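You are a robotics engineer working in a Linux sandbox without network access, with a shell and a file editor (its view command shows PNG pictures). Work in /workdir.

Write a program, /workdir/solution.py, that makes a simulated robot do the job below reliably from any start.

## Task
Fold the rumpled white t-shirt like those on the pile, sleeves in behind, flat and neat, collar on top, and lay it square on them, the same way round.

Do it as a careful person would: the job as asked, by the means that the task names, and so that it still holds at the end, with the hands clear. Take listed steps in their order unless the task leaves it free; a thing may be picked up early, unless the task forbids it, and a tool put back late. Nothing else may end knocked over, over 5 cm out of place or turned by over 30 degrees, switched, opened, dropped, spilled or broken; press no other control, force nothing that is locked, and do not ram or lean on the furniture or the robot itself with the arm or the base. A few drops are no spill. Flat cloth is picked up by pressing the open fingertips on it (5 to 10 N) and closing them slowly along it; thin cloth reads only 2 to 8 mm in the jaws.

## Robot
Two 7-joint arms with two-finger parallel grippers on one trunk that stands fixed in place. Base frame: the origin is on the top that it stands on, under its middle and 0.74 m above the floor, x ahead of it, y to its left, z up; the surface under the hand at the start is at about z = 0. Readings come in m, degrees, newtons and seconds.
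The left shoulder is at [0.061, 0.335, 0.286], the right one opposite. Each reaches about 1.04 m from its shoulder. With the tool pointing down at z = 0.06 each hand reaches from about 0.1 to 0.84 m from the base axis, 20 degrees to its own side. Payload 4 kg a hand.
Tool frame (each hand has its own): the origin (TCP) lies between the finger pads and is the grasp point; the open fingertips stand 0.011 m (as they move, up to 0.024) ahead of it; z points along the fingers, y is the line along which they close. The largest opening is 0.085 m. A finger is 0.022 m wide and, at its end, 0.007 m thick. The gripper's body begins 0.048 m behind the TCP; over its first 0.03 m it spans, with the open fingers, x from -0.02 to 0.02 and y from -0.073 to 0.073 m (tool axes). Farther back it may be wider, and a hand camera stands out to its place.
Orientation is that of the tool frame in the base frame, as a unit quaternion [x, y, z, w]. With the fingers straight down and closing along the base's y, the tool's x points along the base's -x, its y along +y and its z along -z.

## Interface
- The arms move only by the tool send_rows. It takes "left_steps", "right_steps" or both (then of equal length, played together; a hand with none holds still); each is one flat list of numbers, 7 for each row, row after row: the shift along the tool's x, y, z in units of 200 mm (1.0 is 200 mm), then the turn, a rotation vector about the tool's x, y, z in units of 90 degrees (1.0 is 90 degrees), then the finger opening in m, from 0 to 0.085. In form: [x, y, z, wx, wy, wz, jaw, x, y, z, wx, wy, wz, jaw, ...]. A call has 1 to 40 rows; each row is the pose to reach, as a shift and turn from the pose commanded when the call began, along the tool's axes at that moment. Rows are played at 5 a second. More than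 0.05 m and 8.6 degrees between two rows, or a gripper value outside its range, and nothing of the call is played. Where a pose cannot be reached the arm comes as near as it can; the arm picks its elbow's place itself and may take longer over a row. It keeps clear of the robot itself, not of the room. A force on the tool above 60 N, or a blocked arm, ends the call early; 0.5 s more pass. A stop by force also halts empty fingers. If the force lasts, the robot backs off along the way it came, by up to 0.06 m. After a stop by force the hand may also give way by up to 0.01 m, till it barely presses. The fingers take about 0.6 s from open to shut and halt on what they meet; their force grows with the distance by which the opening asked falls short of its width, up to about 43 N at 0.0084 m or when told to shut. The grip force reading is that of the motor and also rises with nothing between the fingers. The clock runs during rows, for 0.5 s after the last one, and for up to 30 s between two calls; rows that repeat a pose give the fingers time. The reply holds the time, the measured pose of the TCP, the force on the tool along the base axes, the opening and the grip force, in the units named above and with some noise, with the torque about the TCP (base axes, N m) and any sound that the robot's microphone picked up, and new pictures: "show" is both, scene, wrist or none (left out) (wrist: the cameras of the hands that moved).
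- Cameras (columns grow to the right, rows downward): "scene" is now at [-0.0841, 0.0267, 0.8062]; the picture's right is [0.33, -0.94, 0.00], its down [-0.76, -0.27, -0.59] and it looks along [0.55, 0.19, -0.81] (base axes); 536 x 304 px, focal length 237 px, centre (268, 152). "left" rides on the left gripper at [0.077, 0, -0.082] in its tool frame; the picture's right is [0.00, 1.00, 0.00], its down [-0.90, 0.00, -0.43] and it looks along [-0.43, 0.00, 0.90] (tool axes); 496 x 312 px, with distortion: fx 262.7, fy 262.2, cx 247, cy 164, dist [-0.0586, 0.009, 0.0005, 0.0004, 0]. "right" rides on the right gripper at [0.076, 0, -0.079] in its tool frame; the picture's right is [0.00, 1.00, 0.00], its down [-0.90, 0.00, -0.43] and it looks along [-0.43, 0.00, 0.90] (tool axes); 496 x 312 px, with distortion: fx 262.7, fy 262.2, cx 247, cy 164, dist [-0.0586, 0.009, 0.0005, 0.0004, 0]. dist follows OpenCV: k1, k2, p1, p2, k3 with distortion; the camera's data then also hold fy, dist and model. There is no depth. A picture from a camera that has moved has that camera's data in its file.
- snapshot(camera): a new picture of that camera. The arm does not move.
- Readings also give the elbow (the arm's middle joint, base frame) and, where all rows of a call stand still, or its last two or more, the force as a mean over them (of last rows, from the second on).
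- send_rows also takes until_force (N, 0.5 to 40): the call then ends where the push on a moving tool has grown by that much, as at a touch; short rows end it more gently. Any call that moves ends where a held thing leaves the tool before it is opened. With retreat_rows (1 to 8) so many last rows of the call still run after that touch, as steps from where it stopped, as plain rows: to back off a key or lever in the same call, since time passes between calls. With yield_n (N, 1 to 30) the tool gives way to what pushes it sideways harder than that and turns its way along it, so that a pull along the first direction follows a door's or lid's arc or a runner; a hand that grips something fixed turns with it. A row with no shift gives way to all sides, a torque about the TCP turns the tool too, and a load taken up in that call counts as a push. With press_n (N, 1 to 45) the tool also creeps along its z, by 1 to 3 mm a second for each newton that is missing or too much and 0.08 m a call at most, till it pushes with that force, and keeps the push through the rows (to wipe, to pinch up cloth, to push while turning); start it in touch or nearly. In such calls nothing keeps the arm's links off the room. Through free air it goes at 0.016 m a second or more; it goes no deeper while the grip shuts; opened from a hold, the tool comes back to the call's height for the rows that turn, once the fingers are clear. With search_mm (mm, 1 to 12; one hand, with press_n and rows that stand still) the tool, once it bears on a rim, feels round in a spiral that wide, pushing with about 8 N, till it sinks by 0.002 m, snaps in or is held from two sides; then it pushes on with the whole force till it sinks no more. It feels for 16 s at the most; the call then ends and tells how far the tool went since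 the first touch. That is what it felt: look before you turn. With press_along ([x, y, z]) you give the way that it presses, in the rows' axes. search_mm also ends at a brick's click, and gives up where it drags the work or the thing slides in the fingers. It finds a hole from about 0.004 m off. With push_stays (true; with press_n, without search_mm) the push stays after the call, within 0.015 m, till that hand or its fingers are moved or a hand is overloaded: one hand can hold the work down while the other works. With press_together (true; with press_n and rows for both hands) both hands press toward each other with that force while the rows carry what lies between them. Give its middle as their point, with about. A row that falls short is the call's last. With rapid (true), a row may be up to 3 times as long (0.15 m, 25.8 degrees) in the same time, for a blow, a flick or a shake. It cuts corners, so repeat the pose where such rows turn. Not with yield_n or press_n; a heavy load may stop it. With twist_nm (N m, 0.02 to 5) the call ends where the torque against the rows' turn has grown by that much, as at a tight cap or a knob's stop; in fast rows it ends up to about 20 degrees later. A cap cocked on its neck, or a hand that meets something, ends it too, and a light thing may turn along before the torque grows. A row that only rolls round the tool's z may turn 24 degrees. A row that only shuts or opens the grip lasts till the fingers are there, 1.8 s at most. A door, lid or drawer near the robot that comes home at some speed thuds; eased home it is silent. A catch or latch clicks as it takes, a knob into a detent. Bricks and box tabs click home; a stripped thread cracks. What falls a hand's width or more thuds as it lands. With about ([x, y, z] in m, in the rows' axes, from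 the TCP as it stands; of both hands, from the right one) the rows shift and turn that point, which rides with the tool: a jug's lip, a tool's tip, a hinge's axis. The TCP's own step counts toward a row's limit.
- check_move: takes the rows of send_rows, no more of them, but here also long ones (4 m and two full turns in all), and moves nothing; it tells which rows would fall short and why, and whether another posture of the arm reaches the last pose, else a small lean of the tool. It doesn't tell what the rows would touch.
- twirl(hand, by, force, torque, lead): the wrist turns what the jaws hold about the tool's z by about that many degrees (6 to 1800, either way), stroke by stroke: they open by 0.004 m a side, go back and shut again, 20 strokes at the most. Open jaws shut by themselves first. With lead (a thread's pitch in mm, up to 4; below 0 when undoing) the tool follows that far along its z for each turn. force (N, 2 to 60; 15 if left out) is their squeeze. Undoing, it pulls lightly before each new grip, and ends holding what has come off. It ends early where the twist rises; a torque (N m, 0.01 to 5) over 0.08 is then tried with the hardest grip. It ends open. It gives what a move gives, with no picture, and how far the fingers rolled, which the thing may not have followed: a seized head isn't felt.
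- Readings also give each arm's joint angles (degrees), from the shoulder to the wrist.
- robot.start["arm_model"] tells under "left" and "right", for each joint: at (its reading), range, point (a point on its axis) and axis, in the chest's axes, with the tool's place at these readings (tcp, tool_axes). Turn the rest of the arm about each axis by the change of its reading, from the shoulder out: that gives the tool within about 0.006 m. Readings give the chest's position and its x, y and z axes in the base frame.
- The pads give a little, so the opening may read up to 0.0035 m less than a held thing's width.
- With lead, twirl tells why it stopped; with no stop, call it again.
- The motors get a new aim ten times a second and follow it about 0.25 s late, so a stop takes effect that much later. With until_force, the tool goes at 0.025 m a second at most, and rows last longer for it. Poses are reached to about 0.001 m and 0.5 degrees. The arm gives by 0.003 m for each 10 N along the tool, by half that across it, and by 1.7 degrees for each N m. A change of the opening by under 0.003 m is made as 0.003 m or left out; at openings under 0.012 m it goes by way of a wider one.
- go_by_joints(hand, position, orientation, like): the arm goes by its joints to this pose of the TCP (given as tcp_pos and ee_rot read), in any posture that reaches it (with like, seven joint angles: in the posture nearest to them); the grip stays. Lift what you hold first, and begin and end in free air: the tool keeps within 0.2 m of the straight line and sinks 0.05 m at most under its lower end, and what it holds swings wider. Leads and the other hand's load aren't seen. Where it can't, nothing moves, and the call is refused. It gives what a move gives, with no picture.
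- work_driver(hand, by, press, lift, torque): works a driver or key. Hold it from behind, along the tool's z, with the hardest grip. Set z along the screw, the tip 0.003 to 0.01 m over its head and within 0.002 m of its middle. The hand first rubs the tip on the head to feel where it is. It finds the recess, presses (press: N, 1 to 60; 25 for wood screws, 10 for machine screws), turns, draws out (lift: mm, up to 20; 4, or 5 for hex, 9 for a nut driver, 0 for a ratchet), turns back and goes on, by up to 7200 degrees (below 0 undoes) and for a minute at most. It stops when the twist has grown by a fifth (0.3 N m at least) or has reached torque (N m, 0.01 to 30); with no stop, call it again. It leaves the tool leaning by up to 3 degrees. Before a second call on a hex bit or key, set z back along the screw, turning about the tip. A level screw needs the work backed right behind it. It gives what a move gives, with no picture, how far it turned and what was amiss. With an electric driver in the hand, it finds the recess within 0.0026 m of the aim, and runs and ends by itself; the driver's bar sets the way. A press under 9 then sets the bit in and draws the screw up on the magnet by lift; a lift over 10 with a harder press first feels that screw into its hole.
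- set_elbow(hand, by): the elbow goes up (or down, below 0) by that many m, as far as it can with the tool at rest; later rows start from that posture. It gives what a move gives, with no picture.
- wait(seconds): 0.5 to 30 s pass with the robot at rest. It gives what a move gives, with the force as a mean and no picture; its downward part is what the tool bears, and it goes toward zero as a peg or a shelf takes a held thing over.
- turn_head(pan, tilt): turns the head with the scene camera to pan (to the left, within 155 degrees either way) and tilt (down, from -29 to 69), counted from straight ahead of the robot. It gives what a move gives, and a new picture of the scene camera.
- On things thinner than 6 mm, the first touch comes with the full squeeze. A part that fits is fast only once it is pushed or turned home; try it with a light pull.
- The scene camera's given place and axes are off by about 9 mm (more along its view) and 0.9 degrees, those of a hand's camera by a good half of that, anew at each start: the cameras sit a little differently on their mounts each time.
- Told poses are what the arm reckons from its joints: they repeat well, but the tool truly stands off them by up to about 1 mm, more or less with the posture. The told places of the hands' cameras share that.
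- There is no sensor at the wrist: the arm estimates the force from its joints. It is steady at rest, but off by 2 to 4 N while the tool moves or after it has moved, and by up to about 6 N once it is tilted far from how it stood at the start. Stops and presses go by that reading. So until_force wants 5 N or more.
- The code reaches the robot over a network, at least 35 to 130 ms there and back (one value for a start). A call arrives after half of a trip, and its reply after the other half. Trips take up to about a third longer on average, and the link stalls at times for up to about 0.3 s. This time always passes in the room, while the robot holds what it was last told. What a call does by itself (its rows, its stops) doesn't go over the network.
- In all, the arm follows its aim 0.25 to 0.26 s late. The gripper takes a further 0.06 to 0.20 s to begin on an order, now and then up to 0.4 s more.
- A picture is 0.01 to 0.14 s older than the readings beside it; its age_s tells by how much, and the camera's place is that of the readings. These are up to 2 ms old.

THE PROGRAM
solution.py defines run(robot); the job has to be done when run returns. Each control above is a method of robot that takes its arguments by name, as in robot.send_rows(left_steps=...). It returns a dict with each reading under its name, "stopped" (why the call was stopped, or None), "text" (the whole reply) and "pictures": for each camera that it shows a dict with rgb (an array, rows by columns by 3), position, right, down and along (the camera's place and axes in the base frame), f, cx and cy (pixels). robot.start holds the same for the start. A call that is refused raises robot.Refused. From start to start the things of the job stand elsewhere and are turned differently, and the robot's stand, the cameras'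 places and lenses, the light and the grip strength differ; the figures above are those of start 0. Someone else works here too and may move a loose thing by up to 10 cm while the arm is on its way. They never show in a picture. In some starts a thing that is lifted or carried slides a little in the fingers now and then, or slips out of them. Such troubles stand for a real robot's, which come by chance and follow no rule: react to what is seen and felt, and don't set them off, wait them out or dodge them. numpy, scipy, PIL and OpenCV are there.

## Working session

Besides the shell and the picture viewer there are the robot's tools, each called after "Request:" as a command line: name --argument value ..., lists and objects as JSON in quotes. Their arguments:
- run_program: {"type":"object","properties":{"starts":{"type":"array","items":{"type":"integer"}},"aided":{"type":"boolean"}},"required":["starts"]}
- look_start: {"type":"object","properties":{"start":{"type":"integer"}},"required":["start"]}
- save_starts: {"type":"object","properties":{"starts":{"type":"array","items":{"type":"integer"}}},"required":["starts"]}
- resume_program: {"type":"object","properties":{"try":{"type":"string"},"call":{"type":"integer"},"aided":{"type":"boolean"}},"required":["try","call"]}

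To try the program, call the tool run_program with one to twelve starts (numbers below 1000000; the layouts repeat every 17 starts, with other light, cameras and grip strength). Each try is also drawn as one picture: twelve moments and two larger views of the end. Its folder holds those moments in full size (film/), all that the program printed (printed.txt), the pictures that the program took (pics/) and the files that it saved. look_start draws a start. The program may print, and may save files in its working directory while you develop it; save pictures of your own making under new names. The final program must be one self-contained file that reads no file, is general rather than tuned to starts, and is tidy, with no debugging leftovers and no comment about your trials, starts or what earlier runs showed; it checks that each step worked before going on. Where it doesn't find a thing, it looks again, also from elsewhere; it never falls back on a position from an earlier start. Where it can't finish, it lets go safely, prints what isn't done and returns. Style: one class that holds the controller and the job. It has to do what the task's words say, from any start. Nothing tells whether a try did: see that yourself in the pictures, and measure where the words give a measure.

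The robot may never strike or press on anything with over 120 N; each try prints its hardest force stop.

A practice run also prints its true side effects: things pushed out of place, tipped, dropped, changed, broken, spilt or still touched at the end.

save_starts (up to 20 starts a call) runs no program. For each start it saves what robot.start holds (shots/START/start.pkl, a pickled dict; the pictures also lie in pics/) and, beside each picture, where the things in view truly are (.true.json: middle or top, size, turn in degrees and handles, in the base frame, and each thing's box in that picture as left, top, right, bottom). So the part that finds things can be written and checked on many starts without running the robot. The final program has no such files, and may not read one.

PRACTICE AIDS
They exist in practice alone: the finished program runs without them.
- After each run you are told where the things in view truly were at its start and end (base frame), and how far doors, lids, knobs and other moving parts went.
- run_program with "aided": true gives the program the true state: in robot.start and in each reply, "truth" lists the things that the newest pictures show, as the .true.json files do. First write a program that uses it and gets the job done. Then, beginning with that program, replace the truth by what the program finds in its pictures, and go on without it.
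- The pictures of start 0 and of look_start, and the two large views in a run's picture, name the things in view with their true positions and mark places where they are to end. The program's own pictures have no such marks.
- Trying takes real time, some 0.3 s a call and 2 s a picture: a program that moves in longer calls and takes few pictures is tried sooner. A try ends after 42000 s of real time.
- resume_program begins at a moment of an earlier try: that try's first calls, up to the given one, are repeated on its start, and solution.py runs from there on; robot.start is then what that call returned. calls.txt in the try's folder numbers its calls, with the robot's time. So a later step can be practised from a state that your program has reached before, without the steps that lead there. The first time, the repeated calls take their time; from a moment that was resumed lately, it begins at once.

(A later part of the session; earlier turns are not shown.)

```bash
cd /workdir && wc -l job.py dev.py tools/*.py solution.py && cat solution.py && sed -n 1,420p job.py
```

```text
 1168 job.py
  144 dev.py
   12 tools/a1.py
   10 tools/a2.py
    4 tools/ld.py
   11 tools/mklay.py
   62 tools/mock.py
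   13 tools/mont.py
   12 tools/sheet.py
   15 tools/sv.py
   35 tools/t_fit.py
   18 tools/t_table.py
   29 tools/top.py
   24 tools/top2.py
    6 solution.py
 1563 total
import sys,os
sys.path.insert(0,'/workdir')
import dev
def run(robot):
    k=int(os.getcwd().split('start')[-1].split('_')[0]); v=k//17
    dev.main(robot,dry=True,BY_JOINTS=bool(v%2),shape='DY'[k%3==0],face=[1,-1][k%2],real_budget=900)
"""Spreads out a rumpled t-shirt, folds it and lays it on the pile of folded ones.

Places on the table are complex numbers x + iy in the base frame, directions are
complex numbers of length 1. A hand's pose is [x, y, z, yaw, lean x, lean y, jaw]:
the tool points down with its x at azimuth yaw, then its fingers tip along lean.
On the shirt, the real part runs from the hem to the collar, the imaginary part across.
"""
from types import SimpleNamespace

import cv2
import numpy as np
from scipy import ndimage, optimize
from scipy.spatial.transform import Rotation

HANDS = ("left", "right")
OTHER = {"left": "right", "right": "left"}
BASE = {"left": 0.06 + 0.33j, "right": 0.06 - 0.33j}
SENSE = {"left": -1, "right": 1}       # how the first and last joints count against the azimuth
SHOULDER_Z, UPPER_ARM, FOREARM, HAND = 0.286, 0.421, 0.314, 0.31
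RADII = np.array([0.055, 0.055, 0.055, 0.05, 0.05, 0.05, 0.045, 0.045, 0.045, 0.022, 0.035], "f4")
STAND = np.array([[x, 0, 0.09, 0.04] for x in (0.015, -0.05, -0.11)]
                 + [[-0.16, 0, z, 0.04] for z in np.arange(0.1, 0.75, 0.08)] + [[-0.1, 0, 0.8, 0.1]]
                 + [[b.real, b.imag, z, 0.05] for b in BASE.values() for z in (0.04, 0.12, 0.2, 0.28)])
FINGER = 0.024          # how far the shut fingertips stand ahead of the TCP
BITE = 0.032            # how far from the cloth's edge the inner finger lands
HOVER = 0.12
FEASIBLE = 8.0          # highest cost of a movement that is still tried

HALF_PATTERN = np.array([0.157j, 0.255 + 0.157j, 0.24 + 0.185j, 0.305 + 0.245j,
                         0.387 + 0.128j, 0.425 + 0.058j, 0.41 + 0.025j])
PATTERN = np.concatenate([HALF_PATTERN, HALF_PATTERN[::-1].conj()])
HALF_WIDTH, LENGTH, MIDDLE = 0.157, 0.425, 0.22
HOLDS = {"shoulders": (0.389 + 0.125j, -1), "hem": (0.135j, 1)}
CELL = 0.0025


def unit(v):
    return v / np.maximum(np.abs(v), 1e-9)


def dot(a, b):
    return (a * np.conj(b)).real


def vector(at, z):
    return np.stack(np.broadcast_arrays(np.real(at), np.imag(at), z), -1)


def place(v):
    return v[..., 0] + 1j * v[..., 1]


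def pose(at, z, yaw, lean=0j, jaw=0.0):
    return np.stack(np.broadcast_arrays(np.real(at), np.imag(at), z, yaw, np.real(lean), np.imag(lean), jaw), -1)


def changed(p, shift=0j, z=None, jaw=None):
    return pose(place(p) + shift, p[2] if z is None else z, p[3], place(p[4:]), p[6] if jaw is None else jaw)


def tool_axes(p):
    """The tool's x and z axes at a pose."""
    lean, flat = place(p[..., 4:]), np.exp(1j * p[..., 3])
    angle, way = np.abs(lean), unit(lean)
    along = dot(flat, way)
    return (vector(flat + along * way * (np.cos(angle) - 1), along * np.sin(angle)),
            vector(way * np.sin(angle), -np.cos(angle)))


def rotation(p):
    x, z = tool_axes(p)
    return Rotation.from_matrix(np.stack([x, np.cross(z, x), z], -1))


def over(value, limit, scale):
    """A cost that grows with the square of what goes beyond a limit."""
    return (np.maximum(value - limit, 0) / scale) ** 2


def box_distance(at, box):
    local = (at - box.centre) / box.way
    a, b = np.abs(local.real) - box.length / 2, np.abs(local.imag) - box.width / 2
    return np.hypot(np.maximum(a, 0), np.maximum(b, 0)) + np.minimum(np.maximum(a, b), 0)


def grid(centre, half, cell=CELL):
    steps = np.arange(-half, half, cell)
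    return centre + steps[:, None] + 1j * steps


def sample(image, cells, at, order=1):
    """The values of a top view at any places."""
    index = (np.asarray(at) - cells[0, 0]) / (cells[1, 0] - cells[0, 0]).real
    values = ndimage.map_coordinates(image.astype("f4", copy=False), [index.real.ravel(), index.imag.ravel()],
                                     order=order, mode="nearest")
    return values.reshape(index.shape)


def grown(mask, cells):
    disc = cv2.getStructuringElement(cv2.MORPH_ELLIPSE, (2 * abs(cells) + 1,) * 2)
    return (cv2.dilate if cells > 0 else cv2.erode)(mask.astype("u1"), disc) > 0


def border(mask):
    """Row and column of each cell round a blob, in their order."""
    contours = cv2.findContours(mask.astype("u1"), cv2.RETR_EXTERNAL, cv2.CHAIN_APPROX_NONE)[0]
    return tuple(max(contours, key=len)[:, 0, ::-1].T)


class Mishap(Exception):
    """A step did not work; the shirt has to be looked at again."""


class Stuck(Exception):
    """The job cannot go on."""


class ShirtFolder:
    def __init__(self, robot):
        self.robot, self.now = robot, robot.start
        self.jaw = {hand: 0.085 for hand in HANDS}
        self.edges, self.pile, self.last_seen = [], None, None
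        self.pattern_cells = grid(MIDDLE, 0.6)
        inside = np.zeros(self.pattern_cells.shape, "u1")
        corners = (PATTERN - self.pattern_cells[0, 0]) / CELL
        cv2.fillPoly(inside, [np.round(16 * np.c_[corners.imag, corners.real]).astype("i4")], 1, shift=4)
        self.pattern_field = (CELL * (ndimage.distance_transform_edt(1 - inside)
                                      - ndimage.distance_transform_edt(inside) + inside)).astype("f4")
        self.creases = self.list_creases()
        self.folding_places = None

    # ------------------------------------------------------------------ moving

    def pose_of(self, hand):
        at = np.array(self.now[hand + "_tcp_pos"])
        axes = Rotation.from_quat(self.now[hand + "_ee_rot"]).as_matrix()
        lean = unit(place(axes[:, 2])) * np.arccos(np.clip(-axes[2, 2], -1, 1))
        yaw = np.angle(place(Rotation.from_rotvec([-lean.imag, lean.real, 0]).apply(axes[:, 0])))
        rough = np.angle(place(at) - BASE[hand]) + SENSE[hand] * np.radians(self.now[hand + "_joint angles"][6])
        return pose(place(at), at[2], rough + np.angle(np.exp(1j * (yaw - rough))), lean, self.jaw[hand])

    def rows_through(self, ways, step=0.044, turn=7.5):
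        """Cuts the ways through key poses into rows, as many for each hand."""
        keys = np.array([[self.pose_of(hand), *way] for hand, way in ways.items()])
        rows = []
        for a, b in zip(keys.swapaxes(0, 1)[:-1], keys.swapaxes(0, 1)[1:]):
            change = b - a
            angle = np.degrees(np.linalg.norm(change[:, 3:6], axis=1) + 0.3 * np.abs(change[:, 3]) * np.minimum(
                np.linalg.norm(change[:, 4:6], axis=1), 0.5))
            count = int(np.ceil(max(1, np.linalg.norm(change[:, :3], axis=1).max() / step, angle.max() / turn)))
            rows += [a + change * (i + 1) / count for i in range(count)]
        return dict(zip(ways, np.array(rows).swapaxes(0, 1)))

    def steps_for(self, rows):
        steps = {}
        for hand, poses in rows.items():
            start = self.pose_of(hand)
            back = rotation(start).inv()
            steps[hand + "_steps"] = np.c_[back.apply(poses[:, :3] - start[:3]) / 0.2,
                                           (back * rotation(poses)).as_rotvec() / (np.pi / 2),
                                           poses[:, 6]].round(5).ravel().tolist()
        return steps

    def move(self, ways, show=None):
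        """Takes the hands through their key poses together."""
        rows = self.rows_through(ways)
        while True:
            turned = np.max([(rotation(self.pose_of(hand)).inv() * rotation(poses)).magnitude()
                             for hand, poses in rows.items()], axis=0)
            count = min(40, int(np.argmax(np.append(turned, 9) > 2.9)))
            last = count == len(turned)
            part = {hand: poses[:count] for hand, poses in rows.items()}
            try:
                self.now = self.robot.send_rows(**self.steps_for(part), **({"show": show} if show and last else {}))
            except self.robot.Refused as refusal:
                raise Mishap(f"a move was refused: {refusal}")
            astray = max(np.linalg.norm(self.pose_of(hand)[:3] - poses[-1, :3]) for hand, poses in part.items())
            if self.now["stopped"] or astray > 0.012:
                for hand in part:
                    width = self.now[hand + "_grip_width"]
                    self.jaw[hand] = width if width > 0.02 else 0.0
                raise Mishap(f"a move ended early: {self.now['stopped'] or 'out of reach'}")
            self.jaw.update({hand: poses[-1, 6] for hand, poses in part.items()})
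            if last:
                return
            rows = {hand: poses[count:] for hand, poses in rows.items()}

    def travel(self, goals, show=None):
        """Takes empty hands through the air, in the order that keeps the arms best apart."""
        low = {hand: [changed(self.pose_of(hand), z=HOVER)] for hand in goals if self.pose_of(hand)[2] < HOVER - 0.02}
        if low:
            self.move(low)
        share = np.linspace(0, 1, 13)
        best = None
        for rise in (0, 0.12, 0.24):
            for order in ((share, share), (2 * share, 2 * share - 1), (2 * share - 1, 2 * share)):
                ways = {}
                for hand, done in zip(HANDS, np.clip(order, 0, 1)):
                    start = self.pose_of(hand)
                    ways[hand] = start + done[:, None] * (goals.get(hand, start) - start)
                    ways[hand][:, 2] += rise * np.sin(np.pi * done) * (hand in goals)
                (left, left_body), (right, right_body) = (self.strain(hand, ways[hand]) for hand in HANDS)
                cost = (left + right + self.clash(left_body[:, None], right_body[:, None])[:, 0, 0])[1:-1].max()
                cost += 4 * rise + (order[0] is not share)
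                if best is None or cost < best[0]:
                    best = cost, ways, rise == 0 and order[0] is share
        _, ways, direct = best
        if self.BY_JOINTS and not any(self.holds(hand) for hand in HANDS):
            try:
                return self.repose(goals, show)
            except Mishap:
                pass
        try:
            self.move({hand: ways[hand][-1 if direct else 1:] for hand in goals}, show)
        except Mishap:
            self.repose(goals, show)

    def repose(self, goals, show):
        """Reaches the goals by a change of posture where the straight way is barred."""
        def blocked(hand):
            bodies = self.strain(hand, goals[hand][None])[1], self.strain(OTHER[hand], self.pose_of(OTHER[hand])[None])[1]
            return self.clash(*bodies)[0, 0] - abs(place(goals[hand]) - place(self.pose_of(OTHER[hand])))

        for hand in sorted(goals, key=blocked):
            if np.abs(goals[hand] - self.pose_of(hand))[:6].max() < 0.03:
                continue
            try:
                self.now = self.robot.go_by_joints(hand=hand, position=goals[hand][:3].tolist(),
                                                   orientation=rotation(goals[hand]).as_quat().tolist(),
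                                                   like=self.posture(hand, goals[hand]))
            except self.robot.Refused as refusal:
                raise Mishap(f"the {hand} hand cannot get there: {refusal}")
        self.move({hand: [goal] for hand, goal in goals.items()}, show)

    def posture(self, hand, p):
        """Joint angles with the elbow up, about right for a pose."""
        body = self.strain(hand, p)[1]
        way = unit(place(body[5]) - BASE[hand])
        links = body[2] - vector(BASE[hand], SHOULDER_Z), body[5] - body[2], p[:3] - body[5]
        upper, fore, tool = (np.arctan2(dot(place(link), way), link[2]) % (2 * np.pi) for link in links)
        upper = np.angle(np.exp(1j * upper))
        return np.degrees([SENSE[hand] * np.angle(way), upper, 0, fore - upper, 0, tool - fore,
                           SENSE[hand] * (p[3] - np.angle(way))]).tolist()

    # ---------------------------------------------------------------- planning

    def room(self, at, with_pile=True):
        """How far a place on the table is from its edges and from what stands on it."""
        gaps = [distance - dot(at, normal) for normal, distance, _ in self.edges]
        gaps += [np.abs(at - base) - 0.05 for base in BASE.values()]
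        gaps += [np.abs(at) - 0.045, np.abs(at - np.clip(np.real(at), -0.16, 0)) - 0.03]
        if self.pile and with_pile:
            gaps.append(box_distance(at, self.pile))
        return np.min(gaps, axis=0)

    def strain(self, hand, p):
        """The cost of poses for one arm, and balls that stand for the arm there."""
        x, z = tool_axes(p)
        tcp, shoulder = p[..., :3], vector(BASE[hand], SHOULDER_Z)
        wrist = tcp - HAND * z
        out, height = place(wrist) - BASE[hand], wrist[..., 2] - SHOULDER_Z
        reach = np.hypot(np.abs(out), height)
        span = np.clip(reach, 0.24, 0.734)
        rise = np.arctan2(height, np.abs(out)) + np.arccos(
            (UPPER_ARM ** 2 + span ** 2 - FOREARM ** 2) / (2 * UPPER_ARM * span))
        elbow = shoulder + UPPER_ARM * vector(unit(out) * np.cos(rise), np.sin(rise))
        bend = np.arccos(np.clip(((wrist - elbow) * z).sum(-1) / FOREARM, -1, 1))
        body = np.stack([shoulder + share * (elbow - shoulder) for share in (0.45, 0.72, 1)]
                        + [elbow + share * (wrist - elbow) for share in (0.33, 0.66, 1)]
                        + [tcp - back * z for back in (0.23, 0.16, 0.09, 0.02)]
                        + [tcp + 0.075 * x - 0.1 * z], -2).astype("f4")
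        gap = (self.distances(body[..., 4:, :], STAND[:, :3].astype("f4"))
               - RADII[4:, None] - STAND[:, 3].astype("f4")).min((-1, -2))
        cost = (over(reach, 0.69, 0.018) + over(0.275, reach, 0.014) + over(0.12, np.abs(out), 0.03)
                + over(np.degrees(bend), 100, 7) + over(0.03, gap, 0.015) + over(0.07, tcp[..., 0], 0.05)
                + over(np.degrees(np.abs(p[..., 3] - np.angle(out))), 138, 13))
        for normal, distance, is_wall in self.edges:
            if is_wall:
                cost = cost + over(0.06, (distance - dot(place(body), normal) - RADII).min(-1), 0.015)
        return cost, body

    @staticmethod
    def distances(a, b):
        squares = (a * a).sum(-1)[..., None] + (b * b).sum(-1)[..., None, :] - 2 * a @ b.swapaxes(-1, -2)
        return np.sqrt(np.maximum(squares, 0))

    def clash(self, one, other):
        """The cost of each posture of one arm together with each posture of the other."""
        flat = [body.reshape(*body.shape[:-3], -1, 3) for body in (one, other)]
        gaps = self.distances(*flat) - np.tile(RADII, other.shape[-3])
        gaps = gaps.reshape(*gaps.shape[:-2], one.shape[-3], len(RADII), -1) - RADII[:, None]
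        gaps = gaps.min(-2)
        return over(0.05, gaps.reshape(*gaps.shape[:-1], -1, len(RADII)).min(-1), 0.02)

    def plan(self, at, z, across, hands=HANDS, turned=None):
        """The best tool poses for ways of the TCPs, and their cost.

        at and across (the line along which the fingers close) are indexed by
        candidate, hand and key pose. turned holds the yaws that hands start with.
        """
        at, z, across = np.broadcast_arrays(at, z, across)
        costs, bodies, poses = [], [], []
        for i, hand in enumerate(hands):
            here, height = at[:, i, :, None, None], z[:, i, :, None, None]
            out = unit(here - BASE[hand])
            yaw = np.unwrap(np.angle(across[:, i]))[..., None, None] + np.array([[np.pi / 2], [-np.pi / 2]])
            twist = yaw - np.angle(out)
            yaw = yaw - 2 * np.pi * np.round((twist.max(1) + twist.min(1))[:, None] / (4 * np.pi))
            lean = np.where(height < 0.14, np.exp(1j * yaw) * np.radians([0, 11, -11, 22, -22]),
                            out * np.radians([0, 14, -14, 28, 42]))
            options = pose(here, height, yaw, lean)
            cost, body = self.strain(hand, options)
            cost += (np.abs(lean) / np.where(height < 0.06, 0.35, 1.2)) ** 2 + 0.02 * (yaw - np.angle(out)) ** 2
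            if turned and hand in turned:
                cost += over(np.abs(yaw[:, :1] - turned[hand]), 1.2, 0.3)
            costs.append(cost.reshape(*cost.shape[:2], 10))
            bodies.append(body.reshape(*cost.shape[:2], 10, -1, 3))
            poses.append(options)
        count, keys = costs[0].shape[:2]
        if len(hands) == 1:
            total = costs[0].reshape(count, keys, 2, 5)
        else:
            total = costs[0][..., None] + costs[1][..., None, :] + self.clash(*bodies)
            total = total.reshape(count, keys, 2, 5, 2, 5).swapaxes(3, 4).reshape(count, keys, 4, 25)
        least = total.min(-1)
        summed = 0.7 * least.max(1) + 0.3 * least.mean(1)
        each, key, flips = np.arange(count)[:, None], np.arange(keys), summed.argmin(1)[:, None]
        leans = total[each, key, flips].argmin(-1)
        choices = [(flips, leans)] if len(hands) == 1 else [(flips // 2, leans // 5), (flips % 2, leans % 5)]
        poses = np.stack([p[each, key, flip, lean] for p, (flip, lean) in zip(poses, choices)], 1)
        return summed.min(1) + 0.5 * self.hindrance(dict(zip(hands, poses.swapaxes(0, 1)))), poses

    def hindrance(self, ways):
        """The highest cost on the way between the key poses of one or two hands."""
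        costs, bodies = zip(*(self.strain(hand, np.concatenate(
            [way[..., :-1, :] + share * np.diff(way, axis=-2) for share in (0.25, 0.5, 0.75)], -2))
            for hand, way in ways.items()))
        cost = sum(costs)
        if len(ways) == 2:
            cost = cost + self.clash(*(body[..., None, :, :] for body in bodies))[..., 0, 0]
        return cost.max(-1, initial=0)

    def plan_either(self, at, z, across):
        """Like plan, with whichever hand suits each way; also tells where they were swapped."""
        at, z, across = np.broadcast_arrays(at, z, across)
        (cost, poses), (other, swapped) = (self.plan(at[:, ::i], z[:, ::i], across[:, ::i]) for i in (1, -1))
        swap = other < cost
        return np.minimum(cost, other), np.where(swap[:, None, None, None], swapped, poses), swap

    def crowding(self, origin, way, points, margin=0.03):
        """The cost of cloth with these points lying at each of the given places."""
        cells = grid(0.3, 1.2, 0.005)
        room = sample(self.room(cells), cells, origin[:, None] + way[:, None] * points, order=0)
        return over(margin, room, 0.02).max(1) + 0.1 * over(margin, room, 0.02).sum(1)

    def placements(self, points, handled, count, margin=0.03):
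        """Roomy places and turns for cloth whose handled points are to be in reach."""
        spots = grid(0.3, 0.6, 0.015).ravel()
        spots = spots[(self.room(spots) > 0.06) & (spots.real > 0)]
        found = []
        for way in np.exp(1j * np.radians(np.arange(0, 360, 7.5))):
            origin = spots - way * points.mean()
            reach = np.abs((origin[:, None] + way * handled)[..., None] - np.array(list(BASE.values())))
            awkward = over(reach, 0.58, 0.06) + over(0.3, reach, 0.07)
            found.append((origin, np.full(len(origin), way), awkward.min(-1).max(-1) + 0.3 * awkward.mean((-1, -2))))
        origin, way, awkward = (np.array(part) for part in zip(*found))
        crowding = self.crowding(origin.ravel(), way.ravel(), points, margin).reshape(origin.shape)
        picks = []
        for turn, cost in enumerate(crowding + awkward):
            for _ in range(count):
                best = cost.argmin()
                if cost[best] < (crowding + awkward).min() + 20:
                    picks.append((turn, best))
                cost = cost + 2.0 * np.exp(-(np.abs(origin[turn] - origin[turn, best]) / 0.04) ** 2)
                cost[best] = np.inf
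        picks = tuple(np.array(picks).T)
        return origin[picks], way[picks], crowding[picks]

    # ------------------------------------------------------------------ seeing

    def hiders(self, camera):
        """Balls that stand for the parts of the robot that a camera may see."""
        balls = [STAND[STAND[:, 2] < 0.6] + [0, 0, 0, 0.008]]
        for hand in HANDS:
            p = self.pose_of(hand)
            x, z = tool_axes(p)
            joints = [vector(BASE[hand], SHOULDER_Z), np.array(self.now[hand + "_elbow"]), p[:3] - HAND * z]
            links = [np.linspace(a, b, 10) for a, b in zip(joints, joints[1:])]
            if hand == camera:
                y, width = np.cross(z, x), self.now[hand + "_grip_width"]
                balls += [[[*(p[:3] + side * y * (width / 2 + out) + ahead * z), radius]] for side in (1, -1)
                          for ahead, out, radius in ((0.012, 0.004, 0.017), (-0.005, 0.007, 0.019),
                                                     (-0.022, 0.012, 0.022), (-0.04, 0.018, 0.026))]
            else:
                links += [np.linspace(joints[2], p[:3] - 0.03 * z, 8), [p[:3] + 0.06 * x - 0.1 * z]]
            balls += [np.c_[link, np.full(len(link), 0.068)] for link in links]
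        return np.concatenate(balls)

    @staticmethod
    def flattened(picture, cells, z):
        """A picture as it maps onto a level plane, and where it reaches."""
        rays = vector(cells, z) - picture["position"]
        depth = np.maximum(rays @ picture["along"], 1e-3)
        x, y = rays @ picture["right"] / depth, rays @ picture["down"] / depth
        k1, k2, p1, p2, k3 = picture.get("dist", np.zeros(5))
        r2 = np.minimum(x * x + y * y, 2.5)
        gain = 1 + r2 * (k1 + r2 * (k2 + r2 * k3))
        u = picture["cx"] + picture["f"] * (x * gain + 2 * p1 * x * y + p2 * (r2 + 2 * x * x))
        v = picture["cy"] + picture.get("fy", picture["f"]) * (y * gain + p1 * (r2 + 2 * y * y) + 2 * p2 * x * y)
        rows, columns = picture["rgb"].shape[:2]
        inside = (u > 1) & (u < columns - 2) & (v > 1) & (v < rows - 2)
        rgb = cv2.remap(np.asarray(picture["rgb"]), u.astype("f4"), v.astype("f4"), cv2.INTER_LINEAR)
        return rgb.astype("f4"), inside

    def top_view(self, camera, cells, z=0.004, with_pile=True):
        """The newest picture of a camera as seen from above, sorted into table, cloth and print."""
        picture = self.now["pictures"][camera]
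        rgb, seen = self.flattened(picture, cells, z)
        eye, balls = np.asarray(picture["position"]), self.hiders(camera)
        rays = vector(cells[1::3, 1::3], z) - eye
```

```bash
cd /workdir && sed -n 420,820p job.py
```

```text
        rays = vector(cells[1::3, 1::3], z) - eye
        along = (rays / np.linalg.norm(rays, axis=-1, keepdims=True)) @ (balls[:, :3] - eye).T
        hidden = ((along > 0) & (((balls[:, :3] - eye) ** 2).sum(1) - along ** 2 < balls[:, 3] ** 2)).any(-1)
        seen &= cv2.resize(hidden.astype("f4"), cells.shape) < 0.3
        if camera != "scene" and eye[2] > 0.35:
            self.refine_edges(picture, cells, seen)
        free = self.room(cells, with_pile) > 0.01 if self.edges else np.abs(cells) < 0.35
        if self.pile and with_pile:
            seen &= box_distance(cells + (place(eye) - cells) * self.pile.top / eye[2], self.pile) > 0.008
        logs = np.log(cv2.GaussianBlur(rgb, (0, 0), 0.7) + 4)
        tint = logs[..., 0] - logs[..., 2] + 1.5j * (logs[..., 1] - (logs[..., 0] + logs[..., 2]) / 2)
        table = seen & free if (seen & free).any() else np.ones_like(seen)
        table = table & (np.abs(tint.real - np.percentile(tint.real[table], 80)) < 0.1)
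        tint = tint - np.median(tint.real[table]) - 1j * np.median(tint.imag[table])
        seen &= (logs.max(-1) > np.median(logs.max(-1)[table]) - 1.3) | ~free
        off_line = np.abs(tint - np.clip(tint.real / -0.42, -0.2, 1.25) * (-0.42 - 0.07j))
        return SimpleNamespace(cells=cells, rgb=rgb, tint=tint, free=free, visible=seen, seen=seen & free,
                               cloth=np.abs(tint) > 0.21, ink=off_line > 0.17,
                               slant=np.where(seen, np.abs(cells - place(eye)) / eye[2], 9))

    @staticmethod
    def merged(views):
        """One top view that has each cell from the picture that sees it best."""
        best = np.argmin([view.slant for view in views], axis=0)
        rows, columns = np.indices(best.shape)
        return SimpleNamespace(**{name: np.array([vars(view)[name] for view in views])[best, rows, columns]
                                  for name in vars(views[0])})

    @staticmethod
    def blobs(view, least=0.004):
        """The masks of the pieces of cloth in a top view, largest first."""
        cell = abs(view.cells[1, 0] - view.cells[0, 0])
        mask = grown(grown(grown(view.cloth & view.seen, -1), 3), -2)
        labels, count = ndimage.label(ndimage.binary_fill_holes(mask))
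        masks = [labels == i + 1 for i in range(count)]
        masks = [m for m in masks if m.sum() * cell ** 2 > least and grown(m, -round(0.022 / cell)).any()]
        return sorted(masks, key=lambda m: -m.sum())

    def pan_round(self, pans):
        views = []
        for pan in pans:
            self.now = self.robot.turn_head(pan=pan, tilt=58)
            views.append(self.top_view("scene", grid(0.2, 1.15, 0.005), 0.0))
        return views

    def find_table(self):
        """Finds the four edges of the table, and which of them run along a wall."""
        views = self.pan_round((-120, -60, 120, 60, 0))
        cells, points, normals = views[0].cells, [], []
        best = np.argmax([grown(v.visible, -4) * (2 - np.abs(np.angle(cells * np.exp(-1j * np.radians(pan)))) / 2)
                          for v, pan in zip(views, (-120, -60, 120, 60, 0))], axis=0)
        whole = self.merged(views)
        typical = np.median((whole.rgb[..., 0] - whole.rgb[..., 2])[whole.seen & ~whole.cloth])
        for i, view in enumerate(views):
            warmth = cv2.GaussianBlur(np.maximum(view.rgb[..., 0] - view.rgb[..., 2], 0) / typical, (0, 0), 1.5)
            slope = -(np.gradient(warmth, axis=0) + 1j * np.gradient(warmth, axis=1))
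            steep = (np.abs(slope) > 0.015) & grown(view.visible, -4) & (best == i)
            at, normal = cells[steep], unit(slope[steep])
            inner, outer = (sample(warmth, cells, at + side * 0.02 * normal) for side in (-1, 1))
            crest = np.all([np.abs(slope[steep]) >= sample(np.abs(slope), cells, at + side * 0.005 * normal)
                            for side in (-1, 1)], axis=0)
            keep = crest & (inner > 0.62) & (outer < 0.8 * inner)
            points.append(at[keep])
            normals.append(normal[keep])
        points, normals = np.concatenate(points), np.concatenate(normals)
        ways = np.exp(1j * np.radians(np.arange(0, 360, 0.5)))
        votes = np.array([np.histogram(dot(points, way)[dot(normals, way) > 0.94], 300, (0, 1.5))[0] for way in ways])
        votes = ndimage.gaussian_filter1d(votes.astype(float), 1.5, axis=1)
        votes[:, :10] = 0
        for i in votes.max(1).reshape(4, -1).sum(0).argmax() + np.arange(4) * len(ways) // 4:
            distance = 0.005 * votes[i].argmax() + 0.0025 if votes[i].max() > 8 else 1.0
            self.edges.append((ways[i], distance, False))
        gaps = np.array([distance - dot(cells, normal) for normal, distance, _ in self.edges])
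        for i, (normal, distance, _) in enumerate(self.edges):
            beyond = whole.visible & (gaps[i] < -0.02) & (gaps[i] > -0.15) & (np.delete(gaps, i, 0).min(0) > 0)
            self.edges[i] = normal, distance, not beyond.any() or (whole.tint.real[beyond] < -0.15).mean() > 0.45

    def refine_edges(self, picture, cells, seen):
        """Moves the table's edges to where a hand camera, which is the more exact, shows them."""
        rgb = self.flattened(picture, cells, 0.0)[0]
        warmth = cv2.GaussianBlur(rgb[..., 0] - rgb[..., 2], (0, 0), 1)
        seen = np.pad(seen[1:-1, 1:-1], 1)
        offsets, below = np.arange(-0.05, 0.05, 0.002), place(np.asarray(picture["position"]))
        for i, (normal, distance, is_wall) in enumerate(self.edges):
            lines = normal * (distance + offsets + 1j * (dot(below, 1j * normal) + np.arange(-0.4, 0.4, 0.01))[:, None])
            usable = ((sample(seen, cells, lines, 0) > 0).all(1) & (self.room(lines[:, 0]) > 0.03)
                      & (np.abs(lines[:, 0] - below) < 0.4))
            profile = sample(warmth, cells, lines[usable])
            drop = profile[:, :-6] - profile[:, 6:]
            found = offsets[3 + drop.argmax(1)][drop.max(1) > 0.25 * np.abs(profile).max(1)]
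            if len(found) >= 20 and np.ptp(np.percentile(found, [25, 75])) < 0.01:
                self.edges[i] = normal, distance + np.median(found), is_wall

    def likely_places(self):
        """Where cloth may lie: what the head camera shows, then all over the table."""
        view = self.merged(self.pan_round((-45, 45, 0)))
        yield from (view.cells[mask].mean() for mask in self.blobs(view, 0.006))
        spots = grid(0.25, 0.9, 0.3).ravel()
        yield from (spot for spot in sorted(spots, key=lambda s: abs(s - 0.35))
                    if self.room(spot, False) > 0 and min(abs(spot - base) for base in BASE.values()) < 0.8)

    @staticmethod
    def eye_pose(hand, target, height, aside=0.0):
        """The pose from which a hand's camera looks down at a place."""
        camera = BASE[hand] + unit(target - BASE[hand]) * (np.clip(np.abs(target - BASE[hand]), 0.39, 0.66) + aside)
        out = unit(camera - BASE[hand])
        lean = np.arctan2(dot(target - camera, out), height) + np.radians(19)
        return pose(camera + out * (0.082 * np.sin(lean) - 0.077 * np.cos(lean)),
                    height - 0.082 * np.cos(lean) - 0.077 * np.sin(lean), np.angle(out), out * lean, 0.085)

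    def parking(self, hand, other_poses, target):
        """A pose that keeps a hand out of the other's way and off a place, and its cost."""
        out = np.exp(1j * np.radians(np.arange(-100, 101, 10)))[:, None]
        poses = pose(BASE[hand] + out * np.array([0.26, 0.36]), 0.3, np.angle(out), 0j, 0.085).reshape(-1, 7)
        cost, body = self.strain(hand, poses)
        cost += self.clash(body, self.strain(OTHER[hand], other_poses)[1]).max(1)
        cost += over(0.36, np.abs(place(body[:, 5:]) - target).min(1), 0.1)
        cost += 2 * np.abs(place(poses) - place(self.pose_of(hand))) + over(0, poses[:, 0], 0.1)
        return poses[cost.argmin()], cost.min()

    def watch(self, target, height, aside=0.0, hands=HANDS):
        """Brings a hand's camera over a place and takes a picture; returns that hand."""
        options = []
        for hand in hands:
            eye = self.eye_pose(hand, target, height, aside)
            park, cost = self.parking(OTHER[hand], eye[None], target)
            cost += self.strain(hand, eye)[0] + over(0.3, abs(target - BASE[hand]), 0.1)
            cost += over(abs(target - BASE[hand]), 0.66, 0.1) + abs(place(eye) - place(self.pose_of(hand)))
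            options.append((cost, hand, {hand: eye, OTHER[hand]: park}))
        _, hand, goals = min(options, key=lambda option: option[0])
        self.travel(goals, show="wrist")
        return hand

    @staticmethod
    def box_round(view, mask):
        points = view.cells[border(mask)]
        centre, size, angle = cv2.minAreaRect(np.c_[points.real, points.imag].astype("f4"))
        way = np.exp(1j * np.radians(angle + (90 if size[1] > size[0] else 0)))
        local = (view.cells[mask] - complex(*centre)) / way
        ends = [np.percentile(part, [2, 98]) for part in (local.real, local.imag)]
        length, width = (np.ptp(end) / 0.96 for end in ends)
        return SimpleNamespace(centre=complex(*centre) + way * complex(ends[0].mean(), ends[1].mean()), way=way,
                               length=length, width=width, fill=mask.sum() * CELL ** 2 / (size[0] * size[1]))

    def find_pile(self):
        """Finds the pile's outline, height and collar side; way points to the collar."""
        known, self.pile = self.pile, None
        for spots in ([known.centre] if known else [], self.likely_places()):
            for spot in spots:
                view = self.top_view(self.watch(spot, 0.5), grid(spot, 0.5), 0.03)
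                boxes = [self.box_round(view, mask) for mask in self.blobs(view, 0.012)]
                for box in sorted(boxes, key=lambda b: abs(b.centre - known.centre) if known else -b.fill):
                    if box.fill > 0.75 and (not known or abs(box.centre - known.centre) < 0.18):
                        self.pile = self.measure_pile(box.centre, known)
                        if self.pile:
                            return
        self.pile = known
        if not known:
            raise Stuck("the pile of folded shirts was not found")

    def measure_pile(self, centre, known):
        hand = self.watch(centre, 0.42)
        cells = grid(centre, 0.3)
        top = known.top if known else 0.04
        for _ in range(1 if known else 2):
            view = self.top_view(hand, cells, top - 0.005)
            mask = min(self.blobs(view, 0.012), key=lambda m: abs(cells[m].mean() - centre), default=None)
            if mask is None:
                return None
            box = self.box_round(view, mask)
            if box.fill < 0.88 or not 0.14 < box.width < box.length < 0.35:
                return None
            if not known:
                known, first = box, self.now["pictures"][hand]
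                self.watch(centre, 0.42, -0.12 if abs(centre - BASE[hand]) > 0.45 else 0.12, [hand])
                top = self.height_from(first, self.now["pictures"][hand], cells, grown(mask, -8))
                self.watch(centre, 0.42, hands=[hand])
        ink = view.ink & grown(mask, -4)
        if ink.any() and dot(cells[ink].mean() - box.centre, box.way) > 0:
            box.way = -box.way
        box.top = top
        return box

    def height_from(self, one, other, cells, mask):
        """The height at which two pictures of a level surface agree best."""
        heights, scores = np.arange(0.005, 0.15, 0.002), []
        for z in heights:
            a, b = (self.flattened(picture, cells, z)[0] for picture in (one, other))
            a, b = ((cv2.GaussianBlur(im, (0, 0), 1) / (cv2.GaussianBlur(im, (0, 0), 6) + 1))[mask] for im in (a, b))
            scores.append(np.corrcoef(a.ravel(), b.ravel())[0, 1])
        return heights[np.argmax(scores)]

    def outlined(self, view, mask):
        """Adds one blob to a view, with the points of its outline that are plainly seen."""
        ring = border(mask)
        view.mask, view.ring, view.plain = mask, view.cells[ring], grown(view.seen, -3)[ring]
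        view.outline, view.centre = view.ring[view.plain], view.cells[mask].mean()
        view.cut = view.ring[grown(view.free & ~view.seen, 3)[ring] & grown(view.free, -8)[ring]]
        return view

    def look(self, height=0.56):
        """A top view of the whole shirt."""
        for spots in ([] if self.last_seen is None else [self.last_seen], self.likely_places()):
            for spot in spots:
                views, cells, target, view = [], grid(spot, 0.55), spot, None
                while len(views) < 3:
                    views.append(self.top_view(self.watch(target, height), cells))
                    whole = self.merged(views)
                    masks = self.blobs(whole, 0.008)
                    if not masks:
                        break
                    view = self.outlined(whole, masks[0])
                    if len(view.cut) < 8 and abs(view.centre - spot) < 0.12 + len(views) - 1:
                        break
                    target = view.centre
                    if len(view.cut) >= 8:
                        target = (view.cut[len(view.cut) // 4] + view.cut.mean()) / 2
                if view and len(view.outline) > 40:
                    self.last_seen = view.centre
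                    return view
        raise Stuck("the shirt was not found")

    # ------------------------------------------------------- reading the shirt

    def pattern_distance(self, at):
        return sample(self.pattern_field, self.pattern_cells, at)

    @staticmethod
    def mirrored(at, normal, offset):
        return at - 2 * normal * (dot(at - MIDDLE, normal) - offset)

    def creased_distance(self, at, normal, offset):
        """Signed distance to the outline of a shirt that is folded over along one line."""
        both = np.minimum(self.pattern_distance(at), self.pattern_distance(self.mirrored(at, normal, offset)))
        return np.maximum(both, dot(at - MIDDLE, normal) - offset)

    def list_creases(self):
        """Lines along which the shirt may lie folded over, with its middle and area then."""
        cells, creases = grid(MIDDLE, 0.36, 0.01).ravel(), []
        lines = [(angle, offset) for angle in np.radians(np.arange(0, 360, 10)) for offset in np.arange(0, 0.22, 0.02)]
        for angle, offset in lines + [(0, 0.5)]:
            inside = self.creased_distance(cells, np.exp(1j * angle), offset) < 0
            creases.append((angle, offset, cells[inside].mean(), inside.sum() * 1e-4))
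        return [np.array(column) for column in zip(*creases)]

    @staticmethod
    def fitted(view, distance, guess):
        """Fits origin, turn and further numbers of a shape to the outline in a view."""
        def misses(p, at):
            return distance((at - complex(p[0], p[1])) * np.exp(-1j * p[2]), *p[3:])
        p = optimize.least_squares(misses, guess, args=(view.outline[::3],), loss="cauchy", f_scale=0.005,
                                   diff_step=None, x_scale=0.05, max_nfev=40).x
        near = view.seen[::2, ::2] & (np.abs(view.cells[::2, ::2] - view.centre) < 0.45)
        model, real = misses(p, view.cells[::2, ::2][near]) < 0, view.mask[::2, ::2][near]
        return SimpleNamespace(origin=complex(p[0], p[1]), way=np.exp(1j * p[2]), rest=p[3:],
                               match=(model & real).sum() / max(1, (model | real).sum()),
                               miss=np.minimum(np.abs(misses(p, view.outline)), 0.02).mean())

    def recognise(self, view):
        """The shirt that explains a view best, flat or folded over along one line."""
        area = view.mask.sum() * CELL ** 2
        angle, offset, middle, size = self.creases
        near = np.argsort(np.abs(np.log(size / area / 1.05)))[:220]
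        angle, offset, middle = angle[near], offset[near], middle[near]
        points = view.outline[np.linspace(0, len(view.outline) - 1, 50).astype(int)] - view.centre
        turns = np.radians(np.arange(0, 360, 7.5))
        local = points * np.exp(-1j * turns)[:, None, None] + middle[:, None]
        misses = np.abs(self.creased_distance(local, np.exp(1j * angle)[:, None], offset[:, None])).mean(-1)
        fits = []
        for _ in range(14):
            turn, i = np.unravel_index(misses.argmin(), misses.shape)
            origin = view.centre - middle[i] * np.exp(1j * turns[turn])
            fits.append(self.fitted(view, lambda at, a, d: self.creased_distance(at, np.exp(1j * a), d),
                                    [origin.real, origin.imag, turns[turn], angle[i], offset[i]]))
            misses[np.ix_(np.cos(turns - turns[turn]) > 0.95,
                          (np.cos(angle - angle[i]) > 0.9) & (np.abs(offset - offset[i]) < 0.05))] = 9
        return min(fits, key=lambda fit: fit.miss - 0.03 * fit.match)

    def flat_fit(self, view):
        """The flat shirt that comes nearest to a view."""
        turns = np.radians(np.arange(0, 360, 7.5))
        local = (view.outline[::6] - view.centre) * np.exp(-1j * turns)[:, None] + MIDDLE
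        misses = np.abs(self.pattern_distance(local)).mean(1)
        dips = np.flatnonzero((misses <= np.roll(misses, 1)) & (misses <= np.roll(misses, -1)))
        origins = view.centre - MIDDLE * np.exp(1j * turns)
        return min((self.fitted(view, self.pattern_distance, [origins[i].real, origins[i].imag, turns[i]])
                    for i in dips), key=lambda fit: fit.miss - 0.03 * fit.match)

    @staticmethod
    def edge_near(view, at, inward, limit=0.05):
        """Where a line toward the cloth meets its edge near a place; None if it does not."""
        line = at + inward * np.arange(-limit, limit + 0.02, 0.001)
        covered = sample(view.mask, view.cells, line[:, None] + inward * 1j * np.array([-0.006, 0, 0.006])).mean(1) > 0.5
        starts = np.flatnonzero(~covered[:-21] & covered[1:-20] & covered[20:-1])
        return line[min(starts, key=lambda i: abs(line[i] - at))] if len(starts) else None

    def pairs_to_hold(self, view, fit):
        """Shoulders or hem corners that lie free, and which way their front will face when lifted."""
        normal, offset = np.exp(1j * fit.rest[0]), fit.rest[1]
        pairs = []
        for name, (spot, sense) in HOLDS.items():
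            spots = np.array([spot, np.conj(spot)])
            bites = spots + sense * BITE
            beyond, opposite = dot(bites - MIDDLE, normal) - offset, self.mirrored(bites, normal, offset)
            covered = (self.pattern_distance(opposite) < 0) & (np.abs(opposite.imag) < HALF_WIDTH) & (np.abs(beyond) > 0.04)
            if covered.any() or (beyond.min() < -0.015 and beyond.max() > 0.015):
                continue
            lies = (lambda at: self.mirrored(at, normal, offset)) if beyond.sum() > 0 else (lambda at: at)
            inward = fit.way * unit(lies(bites[0]) - lies(spots[0]))
            edges = [self.edge_near(view, fit.origin + fit.way * lies(s), inward) for s in spots]
            if None in edges:
                continue
            local = lies((view.cells[view.ink & grown(view.mask, -2)] - fit.origin) / fit.way)
            chest = (local.real > 0.17) & (local.real < (0.36 if name == "shoulders" else 0.25))
            face_up = chest.sum() * CELL ** 2 > 1.2e-4
            pairs.append(SimpleNamespace(name=name, held=np.array(edges) + BITE * inward, inward=inward,
                                         front=inward if face_up else -inward))
        return pairs

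    def grips_on_outline(self, view):
        """Places on the outline to pinch, their inward directions, and how much each looks like a cuff or hem."""
        ring = ndimage.gaussian_filter1d(view.ring.real, 2, mode="wrap") + 1j * ndimage.gaussian_filter1d(
            view.ring.imag, 2, mode="wrap")
        inward = 1j * unit(np.roll(ring, -6) - np.roll(ring, 6))
        if sample(view.mask, view.cells, ring + 0.008 * inward).mean() < 0.5:
            inward = -inward
        patch = ring[:, None, None] + inward[:, None, None] * (
            np.arange(0.002, 0.026, 0.001)[:, None] + 1j * np.linspace(-0.016, 0.016, 9))
        shade = sample(np.log(view.rgb.max(-1) + 4), view.cells, patch)
        line = np.minimum(shade[:, :-8], shade[:, 8:]) - shade[:, 4:-4]
        stitched = np.clip(np.percentile(line, 30, axis=2).max(1) / 0.08, 0, 1)
        disc = grid(0, 0.045, 0.006).ravel()
        bulk = sample(view.mask, view.cells, ring[:, None] + disc[np.abs(disc) < 0.045]).mean(1)
        firm = sample(view.mask, view.cells, patch[:, -8:]).mean((1, 2)) > 0.9
        return ring, inward, np.where(view.plain & firm, stitched + 2 * (0.5 - bulk), -9)

    # ---------------------------------------------------------------- handling

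    def holds(self, hand):
        return self.jaw[hand] == 0 and self.now[hand + "_grip_width"] > 0.0008

    def still_there(self, hand, edge, inward):
        """Whether the newest picture of a hand shows cloth where it is about to pinch, and none just outside."""
        cells = grid(edge, 0.15)
        view = self.top_view(hand, cells)
        probes = edge + inward * (np.array([[0.012], [0.022], [-0.03]]) + 1j * np.array([-0.005, 0, 0.005]))
        cloth, seen = (sample(mask, cells, probes) > 0.5 for mask in (view.cloth, view.seen))
        return not (seen & ~cloth)[:2].mean() > 0.6 and not (seen & cloth)[2].all()

    def pinch(self, poses, inward, bite=BITE, gap=0.0005, opening=0.03, verify=True):
        """Presses the open fingertips on the cloth and closes the outer finger toward the inner one."""
        def stage(hand, width, above=0.0):
            lean = abs(place(poses[hand][4:]))
            ahead = np.interp(width, [0, 0.03, 0.05], [FINGER, 0.0232, 0.0205])
            return changed(poses[hand], -inward[hand] * width / 2,
                           ahead * np.cos(lean) + 0.009 * np.sin(lean) + gap + above, width)

        self.travel({hand: stage(hand, opening, HOVER - FINGER) for hand in poses}, "wrist" if verify else None)
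        if verify and not all(self.still_there(hand, place(p) - bite * inward[hand], inward[hand])
                              for hand, p in poses.items()):
            raise Mishap("the shirt has moved")
        empty = list(poses)
        for attempt in range(3):
            self.move({hand: [stage(hand, opening, above) for above in (0.02, 0.005, 0, 0)]
                       + [stage(hand, opening * share) for share in (0.75, 0.5, 0.25, 0, 0, 0)] for hand in empty})
            weak = [hand for hand in empty if self.holds(hand) and self.now[hand + "_grip_force"] < 14]
            if weak:
                self.move({hand: [stage(hand, 0, 0.002)] * 3 for hand in weak})
            empty = [hand for hand in empty if not self.holds(hand)]
            if not empty:
                return
            self.move({hand: [stage(hand, 0, 0.02), stage(hand, opening, 0.02)] for hand in empty})
            poses = {hand: changed(poses[hand], 0.005 * inward[hand]) for hand in empty}
            gap -= 0.001
        raise Mishap("the cloth was not caught")

    def carry(self, ways, sweep=None):
        """Takes the held cloth along the hands' ways, lets it go and rises; sweep smooths the pinched edge down."""
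        ways = {hand: list(way) for hand, way in ways.items()}
        for hand, way in ways.items():
            end, shift = way[-1], sweep[hand] if sweep else 0j
            way += [end, changed(end, jaw=0.03), changed(end, shift / 2, end[2] + 0.002, 0.03),
                    changed(end, shift, end[2] + 0.008, 0.03), changed(end, shift, end[2] + 0.085, 0.03)]
        self.move(ways)

    def let_go(self):
        """Lowers whatever is held onto free table, opens the hands and raises them."""
        for hand in sorted(HANDS, key=lambda h: self.room(place(self.pose_of(h)))):
            p = self.pose_of(hand)
            way = []
            if self.holds(hand) and p[2] > 0.08 and not self.holds(OTHER[hand]):
                spots = grid(place(p), 0.4, 0.02).ravel()
                reach = np.abs(spots - BASE[hand])
                spot = spots[np.argmin(over(0.16, self.room(spots), 0.03) + over(0.3, reach, 0.04) + over(reach, 0.65, 0.04)
                                       + over(0.25, np.abs(spots - place(self.pose_of(OTHER[hand]))), 0.04)
                                       + 5 * np.abs(spots - place(p)))]
                way = [changed(p, spot - place(p)), pose(spot, 0.08, p[3])]
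                p, self.last_seen = way[-1], spot
            try:
                self.move({hand: way + [changed(p, jaw=0.05), changed(p, z=max(p[2], HOVER + 0.04), jaw=0.05)]})
            except Mishap:
```

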